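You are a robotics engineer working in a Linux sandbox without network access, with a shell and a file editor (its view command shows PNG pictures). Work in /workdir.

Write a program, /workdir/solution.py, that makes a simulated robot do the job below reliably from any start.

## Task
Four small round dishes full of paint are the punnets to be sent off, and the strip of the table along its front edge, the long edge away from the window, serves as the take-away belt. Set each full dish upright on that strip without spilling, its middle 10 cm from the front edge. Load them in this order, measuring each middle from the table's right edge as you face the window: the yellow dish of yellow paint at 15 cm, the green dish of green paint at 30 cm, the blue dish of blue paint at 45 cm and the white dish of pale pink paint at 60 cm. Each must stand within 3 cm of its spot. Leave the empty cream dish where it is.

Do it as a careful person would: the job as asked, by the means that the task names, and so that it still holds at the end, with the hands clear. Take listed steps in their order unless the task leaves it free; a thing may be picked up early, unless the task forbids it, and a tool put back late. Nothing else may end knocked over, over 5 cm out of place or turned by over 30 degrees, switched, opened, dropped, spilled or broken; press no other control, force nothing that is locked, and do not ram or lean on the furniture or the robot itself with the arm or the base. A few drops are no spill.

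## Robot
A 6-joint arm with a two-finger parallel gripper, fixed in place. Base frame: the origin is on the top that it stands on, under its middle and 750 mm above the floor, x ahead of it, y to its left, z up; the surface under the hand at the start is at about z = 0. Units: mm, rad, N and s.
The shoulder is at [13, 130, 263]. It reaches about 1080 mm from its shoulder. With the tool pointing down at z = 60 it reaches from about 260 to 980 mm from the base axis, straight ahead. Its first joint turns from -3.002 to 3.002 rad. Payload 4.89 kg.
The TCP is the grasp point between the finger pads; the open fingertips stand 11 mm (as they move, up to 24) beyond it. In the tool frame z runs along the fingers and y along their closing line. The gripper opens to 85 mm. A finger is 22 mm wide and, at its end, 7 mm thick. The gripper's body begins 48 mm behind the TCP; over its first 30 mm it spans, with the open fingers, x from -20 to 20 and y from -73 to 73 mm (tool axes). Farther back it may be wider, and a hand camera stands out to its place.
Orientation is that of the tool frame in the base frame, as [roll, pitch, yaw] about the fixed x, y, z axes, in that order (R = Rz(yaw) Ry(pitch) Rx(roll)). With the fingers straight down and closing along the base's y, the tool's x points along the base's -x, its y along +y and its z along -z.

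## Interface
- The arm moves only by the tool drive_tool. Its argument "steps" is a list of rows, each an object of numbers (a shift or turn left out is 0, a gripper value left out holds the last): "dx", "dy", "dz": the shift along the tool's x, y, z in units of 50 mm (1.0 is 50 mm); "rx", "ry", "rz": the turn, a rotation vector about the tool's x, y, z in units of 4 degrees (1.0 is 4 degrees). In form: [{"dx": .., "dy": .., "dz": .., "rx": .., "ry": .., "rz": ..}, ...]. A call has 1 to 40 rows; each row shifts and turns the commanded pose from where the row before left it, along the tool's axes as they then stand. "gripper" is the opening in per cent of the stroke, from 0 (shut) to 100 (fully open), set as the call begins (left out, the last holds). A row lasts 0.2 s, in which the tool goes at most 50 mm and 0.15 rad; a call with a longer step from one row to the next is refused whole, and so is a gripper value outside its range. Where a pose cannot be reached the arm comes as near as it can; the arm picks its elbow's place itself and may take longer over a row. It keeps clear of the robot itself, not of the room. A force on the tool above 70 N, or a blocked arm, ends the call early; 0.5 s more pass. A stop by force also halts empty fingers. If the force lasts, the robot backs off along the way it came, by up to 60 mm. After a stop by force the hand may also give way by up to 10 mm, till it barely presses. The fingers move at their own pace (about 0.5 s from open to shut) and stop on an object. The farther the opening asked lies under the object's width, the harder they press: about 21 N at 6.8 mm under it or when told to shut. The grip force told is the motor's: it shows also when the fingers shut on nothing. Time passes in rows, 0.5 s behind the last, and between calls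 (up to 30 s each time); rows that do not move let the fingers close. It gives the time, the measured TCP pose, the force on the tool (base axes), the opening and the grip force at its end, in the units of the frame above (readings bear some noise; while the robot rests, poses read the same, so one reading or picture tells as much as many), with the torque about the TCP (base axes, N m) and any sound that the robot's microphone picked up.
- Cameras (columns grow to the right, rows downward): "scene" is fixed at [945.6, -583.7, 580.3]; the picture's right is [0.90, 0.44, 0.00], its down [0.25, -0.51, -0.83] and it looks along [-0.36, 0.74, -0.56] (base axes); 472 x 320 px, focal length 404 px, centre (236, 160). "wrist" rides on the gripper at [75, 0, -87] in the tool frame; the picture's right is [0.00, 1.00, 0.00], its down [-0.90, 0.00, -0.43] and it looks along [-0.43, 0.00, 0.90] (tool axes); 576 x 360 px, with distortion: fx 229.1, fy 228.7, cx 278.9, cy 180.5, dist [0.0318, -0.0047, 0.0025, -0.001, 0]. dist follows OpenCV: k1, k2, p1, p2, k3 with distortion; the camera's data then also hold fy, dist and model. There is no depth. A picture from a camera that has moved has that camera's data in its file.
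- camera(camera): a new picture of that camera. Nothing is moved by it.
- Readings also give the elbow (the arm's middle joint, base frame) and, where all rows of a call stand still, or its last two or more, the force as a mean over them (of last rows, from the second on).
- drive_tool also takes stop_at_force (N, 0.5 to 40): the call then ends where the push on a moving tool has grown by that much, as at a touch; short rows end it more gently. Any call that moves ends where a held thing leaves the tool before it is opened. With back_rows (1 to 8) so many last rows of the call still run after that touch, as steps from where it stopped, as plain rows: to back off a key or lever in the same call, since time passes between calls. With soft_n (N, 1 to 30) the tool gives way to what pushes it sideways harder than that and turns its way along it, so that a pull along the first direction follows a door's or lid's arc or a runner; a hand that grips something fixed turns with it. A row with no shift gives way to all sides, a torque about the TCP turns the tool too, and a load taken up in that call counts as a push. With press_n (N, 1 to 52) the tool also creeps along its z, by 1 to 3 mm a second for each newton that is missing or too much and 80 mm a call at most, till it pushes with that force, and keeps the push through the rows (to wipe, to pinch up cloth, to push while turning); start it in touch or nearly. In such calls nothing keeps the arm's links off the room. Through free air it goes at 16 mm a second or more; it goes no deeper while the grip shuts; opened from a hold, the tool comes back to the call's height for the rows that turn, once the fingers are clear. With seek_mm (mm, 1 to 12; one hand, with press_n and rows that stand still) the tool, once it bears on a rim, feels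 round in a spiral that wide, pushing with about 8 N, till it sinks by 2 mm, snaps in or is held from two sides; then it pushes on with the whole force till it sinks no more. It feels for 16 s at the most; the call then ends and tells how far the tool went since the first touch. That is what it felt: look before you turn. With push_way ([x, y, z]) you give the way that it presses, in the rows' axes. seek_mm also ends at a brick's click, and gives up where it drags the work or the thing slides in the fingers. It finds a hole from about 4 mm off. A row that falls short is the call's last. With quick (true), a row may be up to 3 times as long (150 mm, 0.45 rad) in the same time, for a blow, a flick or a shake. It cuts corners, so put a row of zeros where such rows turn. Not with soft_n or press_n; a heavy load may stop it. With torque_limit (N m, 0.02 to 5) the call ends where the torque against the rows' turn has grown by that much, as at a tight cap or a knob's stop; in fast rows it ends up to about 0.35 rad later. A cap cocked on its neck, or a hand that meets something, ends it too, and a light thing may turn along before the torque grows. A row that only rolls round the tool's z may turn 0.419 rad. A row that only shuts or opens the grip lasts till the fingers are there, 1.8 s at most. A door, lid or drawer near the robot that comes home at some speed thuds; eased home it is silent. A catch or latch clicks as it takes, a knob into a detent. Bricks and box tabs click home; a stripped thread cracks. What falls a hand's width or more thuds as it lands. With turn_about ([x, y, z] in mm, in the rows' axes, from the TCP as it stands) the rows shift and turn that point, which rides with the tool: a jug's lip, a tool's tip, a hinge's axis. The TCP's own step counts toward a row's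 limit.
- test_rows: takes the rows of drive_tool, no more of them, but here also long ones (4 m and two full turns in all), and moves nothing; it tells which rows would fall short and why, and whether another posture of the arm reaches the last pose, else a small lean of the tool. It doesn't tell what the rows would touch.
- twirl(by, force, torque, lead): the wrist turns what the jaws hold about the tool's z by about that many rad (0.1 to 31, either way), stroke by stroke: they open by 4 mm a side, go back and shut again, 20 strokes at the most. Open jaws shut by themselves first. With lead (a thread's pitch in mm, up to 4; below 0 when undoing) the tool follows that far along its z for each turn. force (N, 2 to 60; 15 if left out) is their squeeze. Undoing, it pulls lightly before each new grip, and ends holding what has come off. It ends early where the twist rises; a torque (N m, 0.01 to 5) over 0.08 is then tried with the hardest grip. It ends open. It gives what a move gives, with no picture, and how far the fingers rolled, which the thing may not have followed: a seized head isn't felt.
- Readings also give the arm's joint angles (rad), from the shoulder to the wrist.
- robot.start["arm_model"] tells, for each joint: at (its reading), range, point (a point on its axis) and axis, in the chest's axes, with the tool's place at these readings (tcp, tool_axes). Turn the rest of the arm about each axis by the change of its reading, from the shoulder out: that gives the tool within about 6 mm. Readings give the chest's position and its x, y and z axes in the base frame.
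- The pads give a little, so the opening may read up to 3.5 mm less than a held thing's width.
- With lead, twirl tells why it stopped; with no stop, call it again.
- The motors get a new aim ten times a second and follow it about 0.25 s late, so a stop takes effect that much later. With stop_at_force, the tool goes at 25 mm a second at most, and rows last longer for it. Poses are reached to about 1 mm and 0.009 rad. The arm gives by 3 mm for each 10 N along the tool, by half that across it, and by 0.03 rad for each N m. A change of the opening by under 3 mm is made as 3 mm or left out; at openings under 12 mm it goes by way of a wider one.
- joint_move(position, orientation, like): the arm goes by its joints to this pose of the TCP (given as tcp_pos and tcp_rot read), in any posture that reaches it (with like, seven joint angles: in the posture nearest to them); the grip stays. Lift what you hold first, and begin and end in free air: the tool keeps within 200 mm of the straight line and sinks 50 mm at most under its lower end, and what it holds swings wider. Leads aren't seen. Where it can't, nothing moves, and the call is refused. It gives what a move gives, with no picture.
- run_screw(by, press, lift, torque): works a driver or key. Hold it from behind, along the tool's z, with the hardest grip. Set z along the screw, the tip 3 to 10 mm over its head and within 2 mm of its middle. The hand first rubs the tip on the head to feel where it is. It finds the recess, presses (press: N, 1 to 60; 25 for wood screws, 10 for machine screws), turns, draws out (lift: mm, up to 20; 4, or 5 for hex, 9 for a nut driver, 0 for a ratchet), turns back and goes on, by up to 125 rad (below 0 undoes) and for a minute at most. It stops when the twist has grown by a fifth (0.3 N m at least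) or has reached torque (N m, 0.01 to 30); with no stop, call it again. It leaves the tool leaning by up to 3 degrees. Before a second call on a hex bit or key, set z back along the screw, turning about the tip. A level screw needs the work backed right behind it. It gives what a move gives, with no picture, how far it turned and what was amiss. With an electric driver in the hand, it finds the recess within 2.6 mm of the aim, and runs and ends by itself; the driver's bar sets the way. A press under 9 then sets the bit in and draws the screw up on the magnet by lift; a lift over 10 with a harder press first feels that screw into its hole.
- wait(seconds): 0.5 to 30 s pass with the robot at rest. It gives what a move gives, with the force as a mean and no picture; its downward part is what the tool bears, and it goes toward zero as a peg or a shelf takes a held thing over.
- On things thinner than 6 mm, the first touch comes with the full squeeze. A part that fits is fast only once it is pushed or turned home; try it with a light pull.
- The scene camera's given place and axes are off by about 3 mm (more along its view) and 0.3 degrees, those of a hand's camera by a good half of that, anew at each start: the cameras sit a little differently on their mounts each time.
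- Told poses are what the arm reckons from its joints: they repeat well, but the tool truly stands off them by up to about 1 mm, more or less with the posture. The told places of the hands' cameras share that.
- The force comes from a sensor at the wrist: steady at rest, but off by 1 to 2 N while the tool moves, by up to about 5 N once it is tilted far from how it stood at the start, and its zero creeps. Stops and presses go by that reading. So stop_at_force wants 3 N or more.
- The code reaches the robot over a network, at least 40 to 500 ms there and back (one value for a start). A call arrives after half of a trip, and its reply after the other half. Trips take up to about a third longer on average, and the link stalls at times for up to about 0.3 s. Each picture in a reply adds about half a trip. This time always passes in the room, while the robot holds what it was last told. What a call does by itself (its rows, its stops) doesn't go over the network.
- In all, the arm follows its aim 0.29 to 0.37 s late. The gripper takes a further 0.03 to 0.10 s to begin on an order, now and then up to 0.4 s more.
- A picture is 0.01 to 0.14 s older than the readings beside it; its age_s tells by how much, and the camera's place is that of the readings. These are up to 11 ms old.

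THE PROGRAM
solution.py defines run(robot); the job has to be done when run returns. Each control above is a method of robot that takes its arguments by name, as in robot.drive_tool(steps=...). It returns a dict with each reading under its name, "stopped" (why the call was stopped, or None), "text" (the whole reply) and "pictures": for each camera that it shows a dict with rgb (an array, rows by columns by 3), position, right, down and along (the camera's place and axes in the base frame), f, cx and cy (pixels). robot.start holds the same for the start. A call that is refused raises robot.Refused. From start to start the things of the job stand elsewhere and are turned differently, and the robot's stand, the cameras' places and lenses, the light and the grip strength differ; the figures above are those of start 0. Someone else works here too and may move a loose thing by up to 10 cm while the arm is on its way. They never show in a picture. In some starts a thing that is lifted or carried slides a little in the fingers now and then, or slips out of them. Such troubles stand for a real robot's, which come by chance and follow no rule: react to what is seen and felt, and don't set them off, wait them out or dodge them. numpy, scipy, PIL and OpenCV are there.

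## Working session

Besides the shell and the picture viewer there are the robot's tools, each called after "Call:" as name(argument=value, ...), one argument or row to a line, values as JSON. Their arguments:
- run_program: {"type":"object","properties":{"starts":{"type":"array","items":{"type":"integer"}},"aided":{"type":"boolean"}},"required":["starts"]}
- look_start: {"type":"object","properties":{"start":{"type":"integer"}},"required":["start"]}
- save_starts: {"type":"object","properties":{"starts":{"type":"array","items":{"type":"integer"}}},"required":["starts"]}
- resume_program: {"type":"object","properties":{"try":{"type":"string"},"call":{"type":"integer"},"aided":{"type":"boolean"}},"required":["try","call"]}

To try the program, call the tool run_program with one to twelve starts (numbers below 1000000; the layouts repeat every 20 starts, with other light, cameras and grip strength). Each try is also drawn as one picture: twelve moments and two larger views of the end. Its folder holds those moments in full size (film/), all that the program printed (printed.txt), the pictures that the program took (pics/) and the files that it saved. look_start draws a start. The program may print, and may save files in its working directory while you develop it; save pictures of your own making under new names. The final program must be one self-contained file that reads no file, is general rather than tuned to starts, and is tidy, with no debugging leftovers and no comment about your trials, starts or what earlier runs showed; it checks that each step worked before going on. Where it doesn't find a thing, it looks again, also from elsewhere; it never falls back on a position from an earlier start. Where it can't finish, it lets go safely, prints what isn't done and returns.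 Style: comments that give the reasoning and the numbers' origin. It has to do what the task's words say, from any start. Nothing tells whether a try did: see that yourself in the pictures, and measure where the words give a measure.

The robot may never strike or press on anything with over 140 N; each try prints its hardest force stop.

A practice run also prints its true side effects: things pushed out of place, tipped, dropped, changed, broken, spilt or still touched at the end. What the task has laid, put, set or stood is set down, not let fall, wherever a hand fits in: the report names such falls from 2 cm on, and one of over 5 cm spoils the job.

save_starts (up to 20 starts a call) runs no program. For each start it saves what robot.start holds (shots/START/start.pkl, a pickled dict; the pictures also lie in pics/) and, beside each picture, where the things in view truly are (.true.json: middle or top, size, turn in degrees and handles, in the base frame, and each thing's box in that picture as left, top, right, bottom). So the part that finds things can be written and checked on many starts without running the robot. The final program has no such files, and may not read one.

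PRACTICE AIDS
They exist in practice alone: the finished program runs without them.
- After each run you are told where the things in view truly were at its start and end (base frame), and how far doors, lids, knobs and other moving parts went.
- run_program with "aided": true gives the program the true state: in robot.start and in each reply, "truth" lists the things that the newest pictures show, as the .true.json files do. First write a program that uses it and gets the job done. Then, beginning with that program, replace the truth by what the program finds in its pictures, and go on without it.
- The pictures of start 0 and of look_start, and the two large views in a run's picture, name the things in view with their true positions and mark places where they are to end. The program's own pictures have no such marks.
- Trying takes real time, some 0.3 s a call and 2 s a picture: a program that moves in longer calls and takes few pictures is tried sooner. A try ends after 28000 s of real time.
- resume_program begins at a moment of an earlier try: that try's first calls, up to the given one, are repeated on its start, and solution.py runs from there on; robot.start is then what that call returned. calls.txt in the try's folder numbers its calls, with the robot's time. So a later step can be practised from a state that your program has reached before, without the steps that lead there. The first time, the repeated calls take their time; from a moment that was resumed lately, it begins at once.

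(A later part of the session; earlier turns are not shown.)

View /workdir/dev/m_scene_0.png

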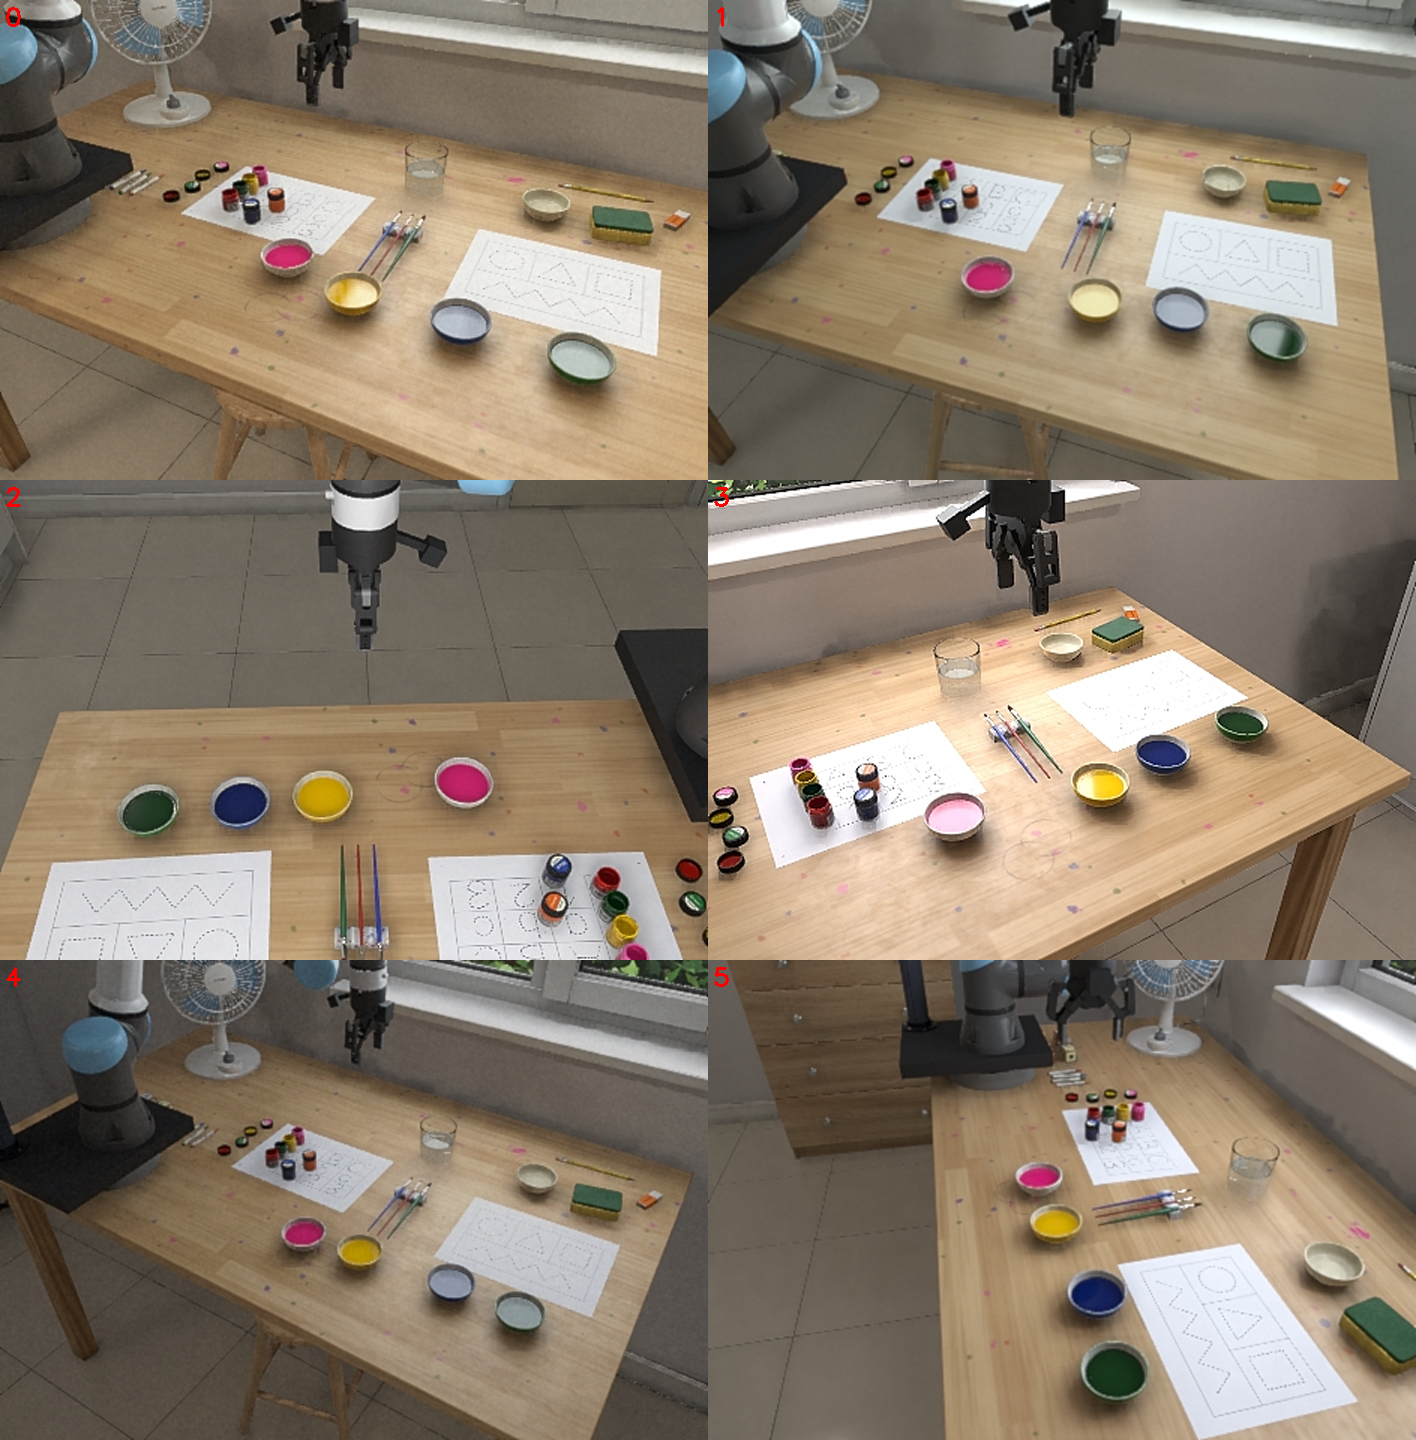

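View /workdir/dev/m_scene_6.png

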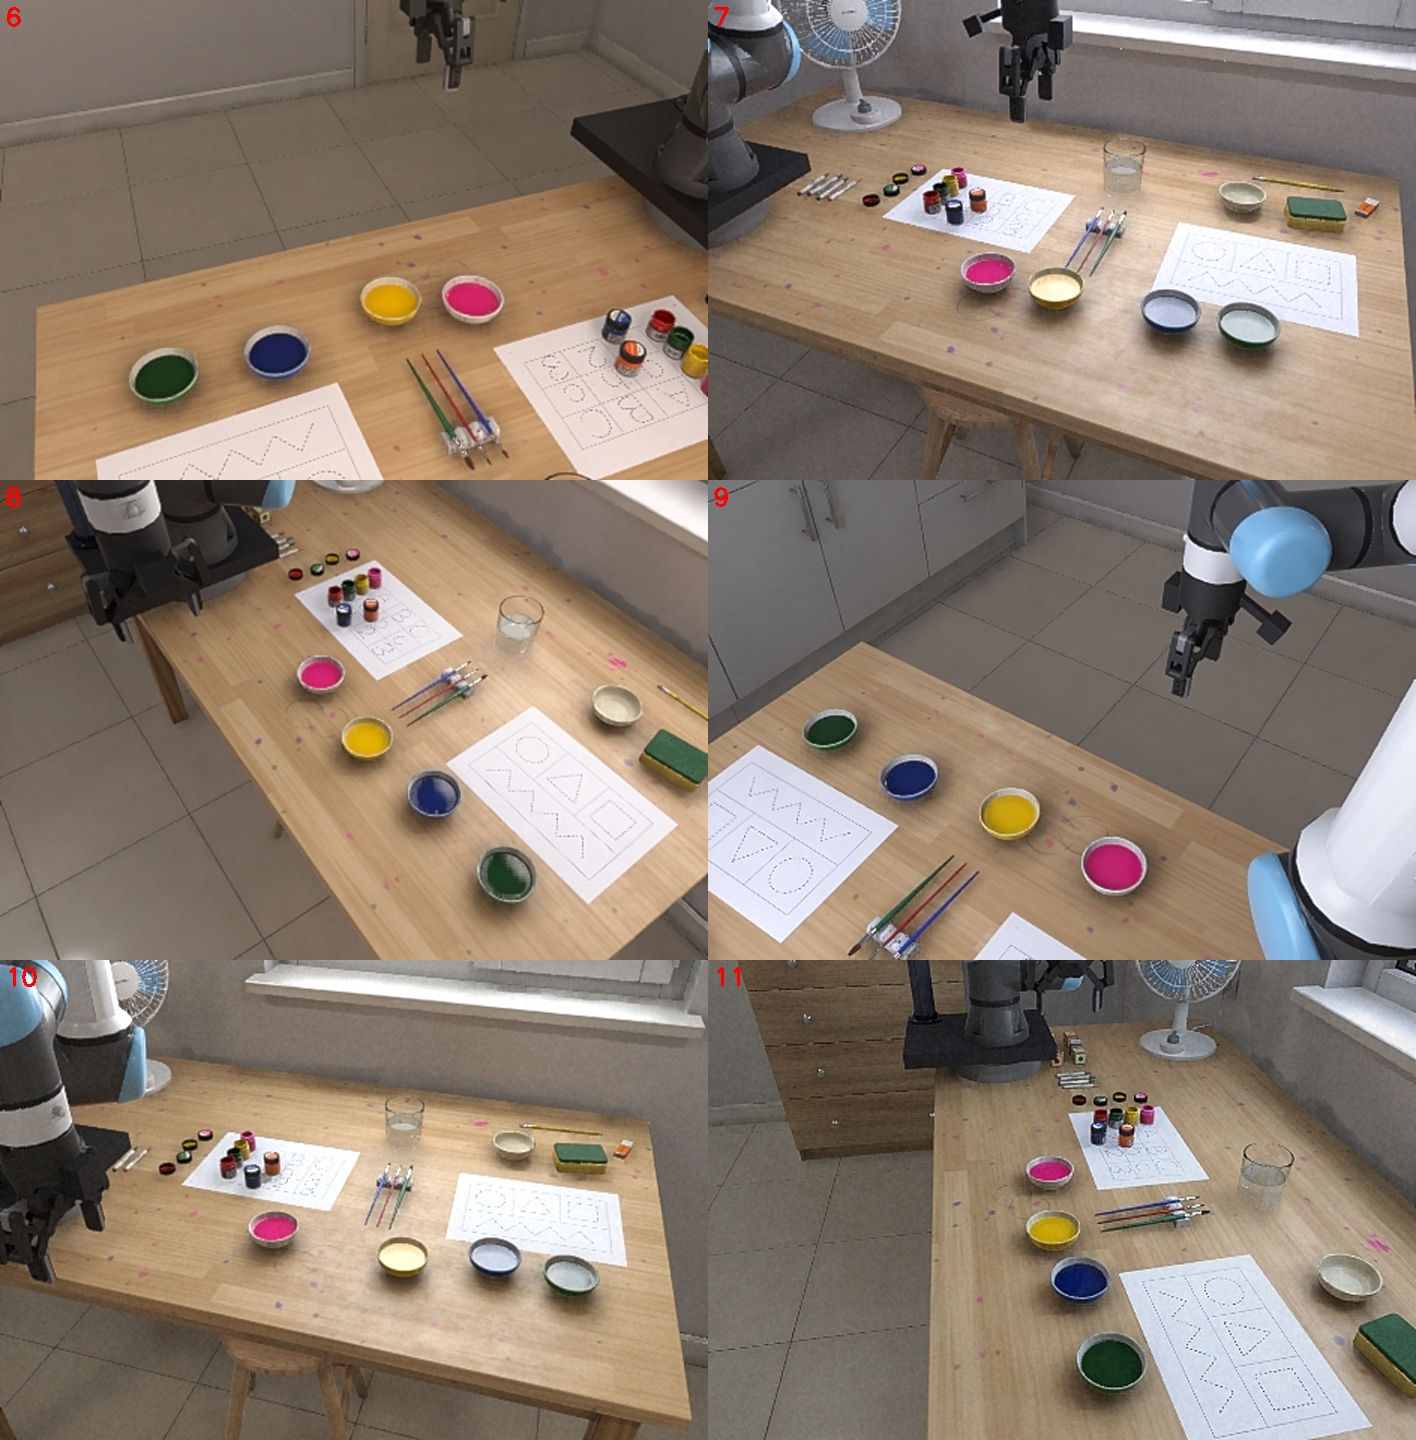

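View /workdir/dev/m_scene_12.png

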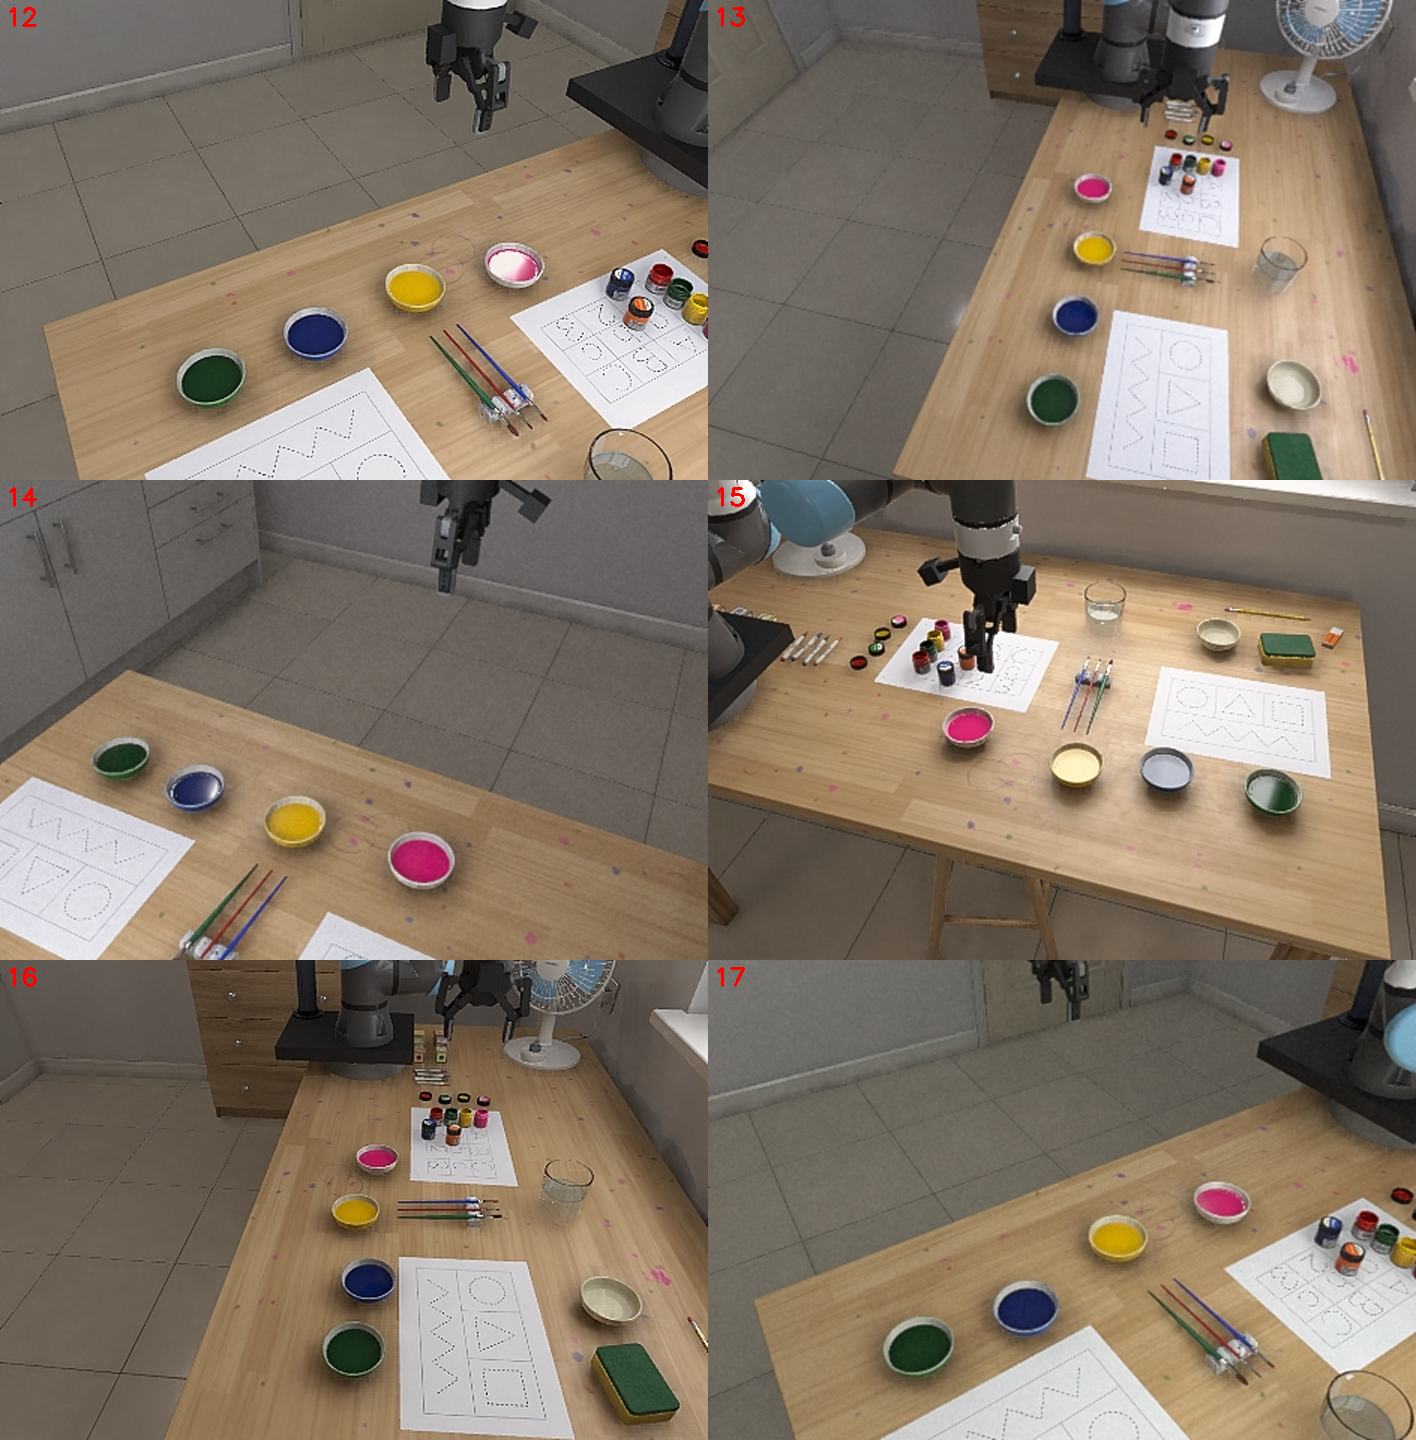

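View /workdir/dev/m_wrist_0.png

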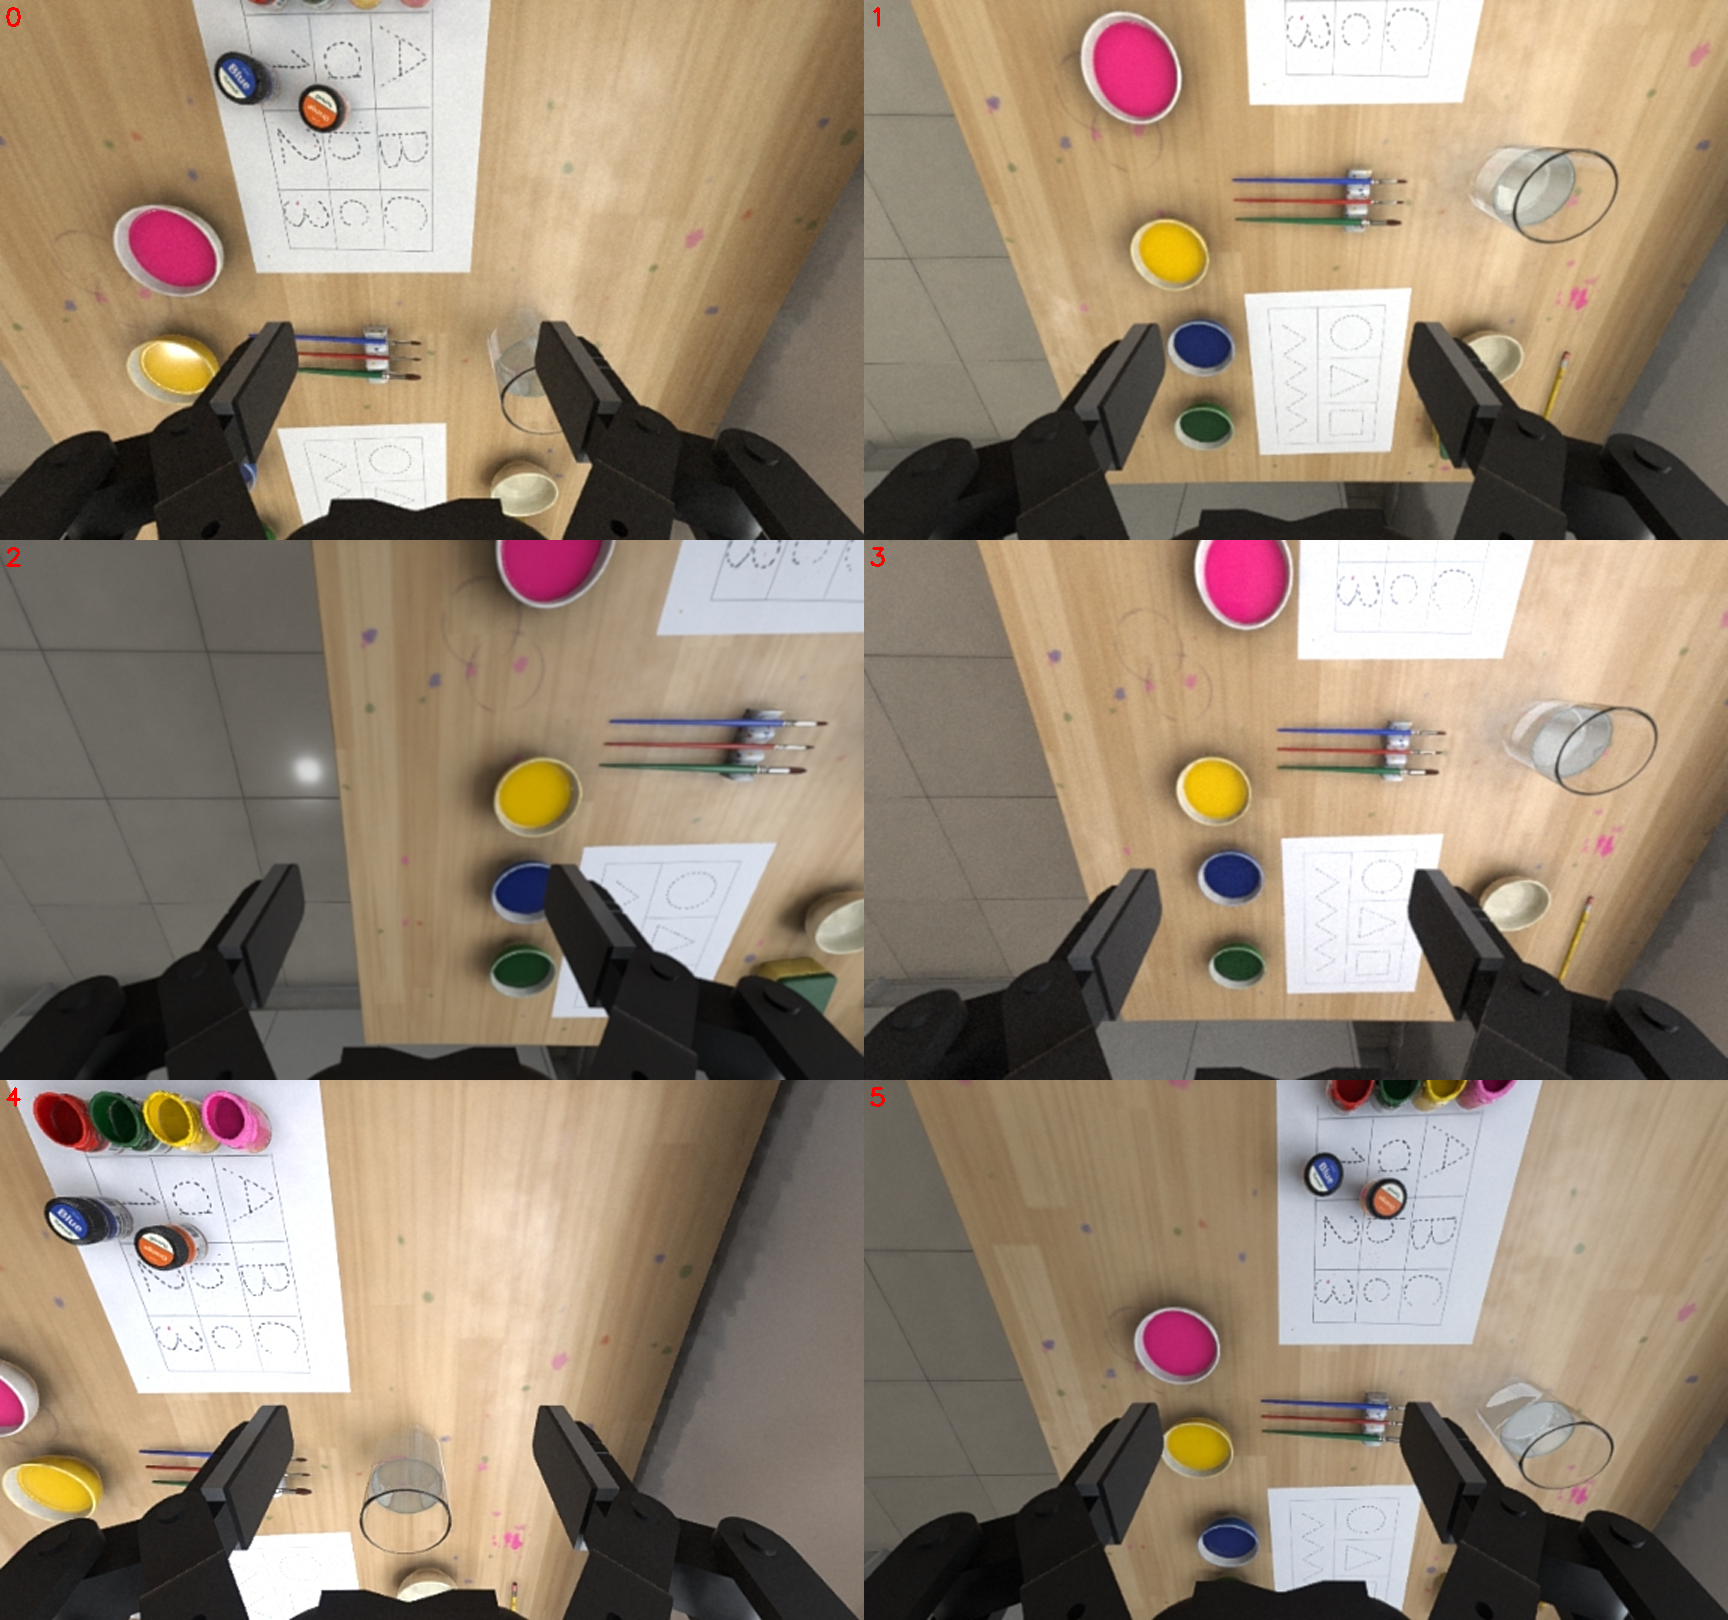

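```bash
cd /workdir; cat > dev/base.py <<'E'
import numpy as np, cv2, pickle
from scipy.spatial.transform import Rotation as Rot
def pose_of(r): return np.array(r['tcp_pos'],float), Rot.from_euler('xyz',r['tcp_rot']).as_matrix()
DOWN=np.diag([-1.,1,-1])
def rz(a): return Rot.from_euler('z',a,degrees=True).as_matrix()
def ry(a): return Rot.from_euler('y',a,degrees=True).as_matrix()
def rx(a): return Rot.from_euler('x',a,degrees=True).as_matrix()
class Arm:
    def __init__(s,robot):
        s.robot=robot; s.r=robot.start; s.p,s.R=pose_of(s.r); s.n=0
    def rows(s,p,R,step=40,turn=0.12):
        p=np.array(p,float)
        rv=Rot.from_matrix(s.R.T@R).as_rotvec()
        n=max(1,int(np.ceil(max(np.linalg.norm(p-s.p)/step,np.linalg.norm(rv)/turn))))
        rows=[];Rc=s.R
        for i in range(n):
            d=Rc.T@(p-s.p)/n/50; w=np.degrees(rv/n)/4
            rows.append(dict(dx=d[0],dy=d[1],dz=d[2],rx=w[0],ry=w[1],rz=w[2]))
            Rc=Rc@Rot.from_rotvec(rv/n).as_matrix()
        return [{k:float(v) for k,v in r.items()} for r in rows]
    def go(s,p,R=None,step=40,turn=0.12,**kw):
        R=s.R if R is None else R
        rows=s.rows(p,R,step,turn)
        for i in range(0,len(rows),40):
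            s.r=s.robot.drive_tool(steps=rows[i:i+40],**kw)
            if s.r['stopped']: break
        s.p,s.R=np.array(p,float),R
        pm,Rm=pose_of(s.r)
        print('go',np.round(p,1),'err',np.round(pm-s.p,1),np.round(np.degrees(Rot.from_matrix(Rm@R.T).as_rotvec()),2),s.r['stopped'],'F',s.r['wrist_force'],s.r['wrist_torque'],'w',s.r['gripper_width'],s.r['finger_force'],'t',s.r['t'],list(s.r.get('pictures',{})))
        if s.r['stopped']: s.p,s.R=pm,Rm
        return s.r
    def snap(s,cam='wrist'):
        r=s.robot.camera(camera=cam); pickle.dump(r,open(f'snap{s.n}.pkl','wb')); s.n+=1; return r
E
cat dev/base.py > solution.py; cat >> solution.py <<'E'
def run(robot):
    a=Arm(robot)
    r=a.go([600,0,330],DOWN); print(r['text']); print(r.keys())
    r=a.snap(); print(r['text']); print(r.keys())
    a.go([850,-60,250],DOWN); a.snap()
    a.go([800,50,80],DOWN); a.snap()
    a.go([800,50,50],DOWN); a.snap()
    a.go([800,50,100],DOWN)
    # side view from the front
    R=rx(60)@rz(-90)@DOWN
    a.go([800,-60,120],rz(-90)@DOWN)
    a.go([800,-40,60],R); a.snap()
    a.go([800,-20,45],rx(80)@rz(-90)@DOWN) if False else None
    a.go([800,-60,120],rz(-90)@DOWN)
    a.go([800,-60,120],rz(90)@DOWN@np.eye(3) if False else DOWN)
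    a.go([800,-60,120],rz(90)@DOWN)
    a.go([800,-10,45],rx(25)@rz(90)@DOWN); a.snap()
    a.go([800,-10,120],rz(90)@DOWN)
    a.go([758,50,55],ry(-20)@rz(90)@DOWN); a.snap(); a.snap('scene')
    a.go([758,50,150],ry(-20)@rz(90)@DOWN)
    for x in (950,980,1000,1020,1050):
      for z in (30,100):
        for t in (0,15,25):
            rr=robot.test_rows(steps=a.rows([x,-60,z],ry(-t)@rz(90)@DOWN))
            print(x,z,t,rr['text'][:200].replace('\n',' | '))
E
```

```text
(no output)
```

Call:
run_program(
  starts=[0],
  aided=true,
)

```text
start 0: the program ran to its end; ended at 34 s after 52 calls; force stops 0; side effects: none; picture: runs/002_start0/film.png
truly, at the start (base frame, mm): mixing dish middle [640.0, 40.0, 15.0], turned 0.0 degrees; painting table top [400.0, 250.0, 0.0], turned 0.0 degrees; mixing dish middle [960.0, 50.0, 15.0], turned 0.0 degrees; mixing dish middle [800.0, 50.0, 15.0], turned 0.0 degrees; mixing dish middle [507.0, 76.0, 15.0], turned 9.0 degrees; jar cap middle [394.0, 222.0, 33.0], turned -122.0 degrees; paint jar middle [394.0, 222.0, 18.0], turned -122.0 degrees; jar cap middle [376.0, 169.0, 33.0], turned 35.0 degrees; letter worksheet middle [391.0, 237.0, 0.0], its own corners [[243.0, 132.0, 0.0], [540.0, 132.0, 0.0], [540.0, 342.0, 0.0], [243.0, 342.0, 0.0]], 100% lying open; paint jar middle [376.0, 169.0, 18.0], turned 35.0 degrees; paint jar middle [313.0, 289.0, 18.0], turned 0.0 degrees; paint jar middle [314.0, 253.0, 18.0], turned 0.0 degrees; rinsing glass middle [615.0, 400.0, 46.0], turned 0.0 degrees; paint jar middle [315.0, 220.0, 18.0], turned 0.0 degrees; round brush middle [613.0, 201.0, 10.0], turned 90.0 degrees; paint jar middle [316.0, 187.0, 18.0], turned 0.0 degrees
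truly, at the end (base frame, mm): mixing dish middle [640.0, 40.0, 15.0], turned 0.0 degrees; painting table top [400.0, 250.0, 0.0], turned 0.0 degrees; mixing dish middle [960.0, 50.0, 15.0], turned 0.0 degrees; mixing dish middle [800.0, 50.0, 15.0], turned 0.0 degrees; mixing dish middle [507.0, 76.0, 15.0], turned 9.0 degrees; thick brush middle [657.0, 201.0, 11.0], turned 90.0 degrees; fine brush middle [635.0, 201.0, 9.0], turned 90.0 degrees; round brush middle [613.0, 201.0, 10.0], turned 90.0 degrees; shape worksheet middle [900.0, 225.0, 0.0], its own corners [[755.0, 115.0, 0.0], [1052.0, 125.0, 0.0], [1045.0, 335.0, 0.0], [748.0, 325.0, 0.0]], 100% lying open; brush rest middle [635.0, 245.0, 8.0], turned 0.0 degrees; mixing dish middle [840.0, 425.0, 15.0], turned 0.0 degrees; jar cap middle [376.0, 169.0, 33.0], turned 35.0 degrees; jar cap middle [394.0, 222.0, 33.0], turned -122.0 degrees; paint jar middle [376.0, 169.0, 18.0], turned 35.0 degrees; paint jar middle [394.0, 222.0, 18.0], turned -122.0 degrees; letter worksheet middle [391.0, 237.0, 0.0], its own corners [[243.0, 132.0, 0.0], [540.0, 132.0, 0.0], [540.0, 342.0, 0.0], [243.0, 342.0, 0.0]], 100% lying open
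 0.2] [0.08, 0.11, 0.01] w 85.1 0.0 t 29.7 []
go [758  50 150] err [-0.7 -0.9  0.3] [0.23 0.08 0.1 ] None F [0.9, 0.3, -0.8] [-0.01, 0.07, -0.03] w 85.1 0.1 t 31.3 []
950 30 0 every row is in reach
950 30 15 every row is in reach
950 30 25 every row is in reach
950 100 0 every row is in reach
950 100 15 every row is in reach
950 100 25 every row is in reach
980 30 0 every row is in reach
980 30 15 every row is in reach
980 30 25 every row is in reach
980 100 0 every row is in reach
980 100 15 every row is in reach
980 100 25 every row is in reach
1000 30 0 would fall short: row 8 (row 8: joint 3 at its end (1 is at the shoulder); short by 13.0 mm and 0.017 rad; no clear posture reaches the last pose from here; it does with the tool turned by [0.0, -0.52
1000 30 15 every row is in reach
1000 30 25 every row is in reach
1000 100 0 would fall short: row 7 (row 7: joint 3 at its end (1 is at the shoulder); short by 15.0 mm and 0.017 rad; no clear posture reaches the last pose from here; it does with the tool turned by [0.0, -0.52
1000 100 15 every row is in reach
1000 100 25 every row is in reach
1020 30 0 would fall short: row 8 (row 8: joint 3 at its end (1 is at the shoulder); short by 30.0 mm and 0.035 rad; no clear posture reaches the last pose from here; it does with the tool turned by [0.0, -0.52
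1020 30 15 every row is in reach
1020 30 25 every row is in reach
1020 100 0 would fall short: row 8 (row 8: joint 3 at its end (1 is at the shoulder); short by 31.0 mm and 0.035 rad; no clear posture reaches the last pose from here; it does with the tool turned by [0.0, -0.52
1020 100 15 every row is in reach
1020 100 25 every row is in reach
1050 30 0 would fall short: row 8, 9 (row 8: joint 3 at its end (1 is at the shoulder); short by 19.0 mm and 0.017 rad; no clear posture reaches the last pose from here)
1050 30 15 would fall short: row 9 (row 9: joint 3 at its end (1 is at the shoulder); short by 6.0 mm and 0.0 rad; no clear posture reaches the last pose from here; it does with the tool turned by [0.0, -0.524, 
1050 30 25 every row is in reach
1050 100 0 would fall short: row 7, 8 (row 7: joint 3 at its end (1 is at the shoulder); short by 17.0 mm and 0.017 rad; no clear posture reaches the last pose from here)
1050 100 15 would fall short: row 8 (row 8: joint 3 at its end (1 is at the shoulder); short by 6.0 mm and 0.0 rad; no clear posture reaches the last pose from here; it does with the tool turned by [0.0, -0.524, 
1050 100 25 every row is in reach
```

```bash
cd /workdir; ls runs/002_start0 runs/002_start0/pics; head -70 runs/002_start0/printed.txt; head -30 runs/002_start0/calls.txt
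```

```text
runs/002_start0:
calls.txt
film
film.png
pics
printed.txt
snap0.pkl
snap1.pkl
snap2.pkl
snap3.pkl
snap4.pkl
snap5.pkl
snap6.pkl
snap7.pkl
solution.py

runs/002_start0/pics:
000_scene.json
000_scene.png
000_wrist.json
000_wrist.png
002_wrist.json
002_wrist.png
004_wrist.json
004_wrist.png
007_wrist.json
007_wrist.png
009_wrist.json
009_wrist.png
014_wrist.json
014_wrist.png
021_wrist.json
021_wrist.png
024_wrist.json
024_wrist.png
025_scene.json
025_scene.png
go [600   0 330] err [-0.7 -0.3  0.4] [ 0.09 -0.   -0.02] None F [0.1, 0.8, -0.2] [-0.1, 0.01, -0.01] w 85.1 0.0 t 2.5 []
t: 2.5
tcp_pos: [599.3, -0.3, 330.4]
tcp_rot: [3.14, 0.0, -3.142]
wrist_force: [0.1, 0.8, -0.2]
wrist_torque: [-0.1, 0.01, -0.01]
gripper_width: 85.1
finger_force: 0.0
joint angles: [-0.253, 0.112, 0.0, 1.752, 1.862, 1.569, -0.253]
elbow: [106.9, -4.9, 685.1]
joints allow a turn about the tool's z of: [3.316, -2.793]
chest position: [0.0, 0.0, 263.2]
chest axes: [[1.0, -0.0001, 0.0], [0.0001, 1.0, 0.0], [0.0, 0.0, 1.0]]
dict_keys(['stopped', 'text', 't', 'tcp_pos', 'tcp_rot', 'wrist_force', 'wrist_torque', 'gripper_width', 'finger_force', 'joint angles', 'elbow', "joints allow a turn about the tool's z of", 'chest position', 'chest axes', 'truth', 'pictures'])
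taken
dict_keys(['stopped', 'text', 'taken', 'truth', 'pictures'])
go [850 -60 250] err [-0.6  0.1  0.3] [-0.02  0.23  0.02] None F [0.3, 0.0, 0.1] [0.0, 0.03, 0.0] w 85.1 0.0 t 4.8 []
go [800  50  80] err [-0.6 -0.2  0.8] [-0.02 -0.    0.03] None F [-0.1, 0.2, 0.0] [-0.01, -0.02, 0.0] w 85.1 0.0 t 6.9 []
go [800  50  50] err [ 0.2 -0.1  1.3] [-0.02 -0.    0.03] None F [-0.3, 0.2, 0.3] [-0.03, -0.04, 0.0] w 85.1 0.1 t 8.0 []
go [800  50 100] err [-0.5 -0.6  0.3] [-0.02 -0.    0.03] None F [-0.2, 0.1, -0.5] [-0.01, -0.05, -0.02] w 85.1 0.1 t 9.2 []
go [800 -60 120] err [-0.1 -0.8  0.4] [-0.    0.09  0.01] None F [-0.2, 0.3, -0.1] [-0.02, -0.02, -0.01] w 85.1 0.0 t 12.8 []
go [800 -40  60] err [ 0.4 -0.7  0.8] [-0.18 -0.13  0.07] None F [0.5, -1.6, -0.9] [0.23, 0.05, 0.04] w 85.1 0.1 t 15.3 []
go [800 -60 120] err [ 0.3 -0.7  0.9] [-0.11  0.09  0.01] None F [0.0, 0.6, 0.1] [-0.08, -0.01, -0.01] w 85.1 0.2 t 18.0 []
go [800 -60 120] err [-0.2 -1.   0.7] [-0.02 -0.23 -0.21] None F [-0.4, 0.2, -0.1] [-0.01, -0.06, 0.0] w 85.1 0.1 t 21.6 []
go [800 -60 120] err [ 0.  -1.   0.6] [ 0.23 -0.03  0.1 ] None F [-0.3, 0.1, 0.4] [-0.01, -0.05, -0.01] w 85.1 0.0 t 25.1 []
go [800 -10  45] err [-0.3 -0.5  0.3] [ 0.04 -0.08  0.06] None F [0.6, -1.2, 0.6] [0.12, 0.06, 0.03] w 85.1 0.0 t 26.6 []
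go [800 -10 120] err [ 0.  -1.1  0.7] [-0.11 -0.09  0.1 ] None F [0.4, -0.2, -0.1] [0.05, 0.06, -0.01] w 85.1 0.1 t 28.3 []
go [758  50  55] err [-0.5 -1.4  0.3] [0.11 0.08 0.1 ] None F [0.9, -0.3, 0.2] [0.08, 0.11, 0.01] w 85.1 0.0 t 29.7 []
go [758  50 150] err [-0.7 -0.9  0.3] [0.23 0.08 0.1 ] None F [0.9, 0.3, -0.8] [-0.01, 0.07, -0.03] w 85.1 0.1 t 31.3 []
950 30 0 every row is in reach
950 30 15 every row is in reach
950 30 25 every row is in reach
950 100 0 every row is in reach
950 100 15 every row is in reach
950 100 25 every row is in reach
980 30 0 every row is in reach
980 30 15 every row is in reach
980 30 25 every row is in reach
980 100 0 every row is in reach
980 100 15 every row is in reach
980 100 25 every row is in reach
1000 30 0 would fall short: row 8 (row 8: joint 3 at its end (1 is at the shoulder); short by 13.0 mm and 0.017 rad; no clear posture reaches the last pose from here; it does with the tool turned by [0.0, -0.52
1000 30 15 every row is in reach
1000 30 25 every row is in reach
1000 100 0 would fall short: row 7 (row 7: joint 3 at its end (1 is at the shoulder); short by 15.0 mm and 0.017 rad; no clear posture reaches the last pose from here; it does with the tool turned by [0.0, -0.52
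1000 100 15 every row is in reach
1000 100 25 every row is in reach
1020 30 0 would fall short: row 8 (row 8: joint 3 at its end (1 is at the shoulder); short by 30.0 mm and 0.035 rad; no clear posture reaches the last pose from here; it does with the tool turned by [0.0, -0.52
1020 30 15 every row is in reach
1020 30 25 every row is in reach
1020 100 0 would fall short: row 8 (row 8: joint 3 at its end (1 is at the shoulder); short by 31.0 mm and 0.035 rad; no clear posture reaches the last pose from here; it does with the tool turned by [0.0, -0.52
1020 100 15 every row is in reach
1020 100 25 every row is in reach
1050 30 0 would fall short: row 8, 9 (row 8: joint 3 at its end (1 is at the shoulder); short by 19.0 mm and 0.017 rad; no clear posture reaches the last pose from here)
1050 30 15 would fall short: row 9 (row 9: joint 3 at its end (1 is at the shoulder); short by 6.0 mm and 0.0 rad; no clear posture reaches the last pose from here; it does with the tool turned by [0.0, -0.524, 
1050 30 25 every row is in reach
1050 100 0 would fall short: row 7, 8 (row 7: joint 3 at its end (1 is at the shoulder); short by 17.0 mm and 0.017 rad; no clear posture reaches the last pose from here)
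1050 100 15 would fall short: row 8 (row 8: joint 3 at its end (1 is at the shoulder); short by 6.0 mm and 0.0 rad; no clear posture reaches the last pose from here; it does with the tool turned by [0.0, -0.524, 
1050 100 25 every row is in reach
1 2.5 s drive_tool
2 2.6 s camera
3 4.8 s drive_tool
4 4.9 s camera
5 6.9 s drive_tool
6 7.0 s camera
7 8.0 s drive_tool
8 8.0 s camera
9 9.2 s drive_tool
10 12.8 s drive_tool
11 15.3 s drive_tool
12 15.4 s camera
13 18.0 s drive_tool
14 21.6 s drive_tool
15 25.1 s drive_tool
16 26.6 s drive_tool
17 26.7 s camera
18 28.3 s drive_tool
19 29.7 s drive_tool
20 29.8 s camera
21 29.9 s camera
22 31.3 s drive_tool
23 31.4 s test_rows
24 31.4 s test_rows
25 31.5 s test_rows
26 31.6 s test_rows
27 31.7 s test_rows
28 31.8 s test_rows
29 31.8 s test_rows
30 31.9 s test_rows
```

```bash
cd /workdir; python3 -c "
import pickle,numpy as np,cv2
from PIL import Image
ims=[]
for i in (0,1,2,3,4,5,6):
    im=pickle.load(open(f'runs/002_start0/snap{i}.pkl','rb'))['pictures']['wrist']['rgb']
    ims.append(cv2.resize(im,None,fx=1.5,fy=1.5,interpolation=cv2.INTER_CUBIC))
ims.append(cv2.resize(pickle.load(open(f'runs/002_start0/snap7.pkl','rb'))['pictures']['scene']['rgb'],(864,540)))
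Image.fromarray(np.vstack([np.hstack(ims[i:i+2]) for i in (0,2,4,6)])).save('dev/a.png')
"
```

```text
(no output)
```

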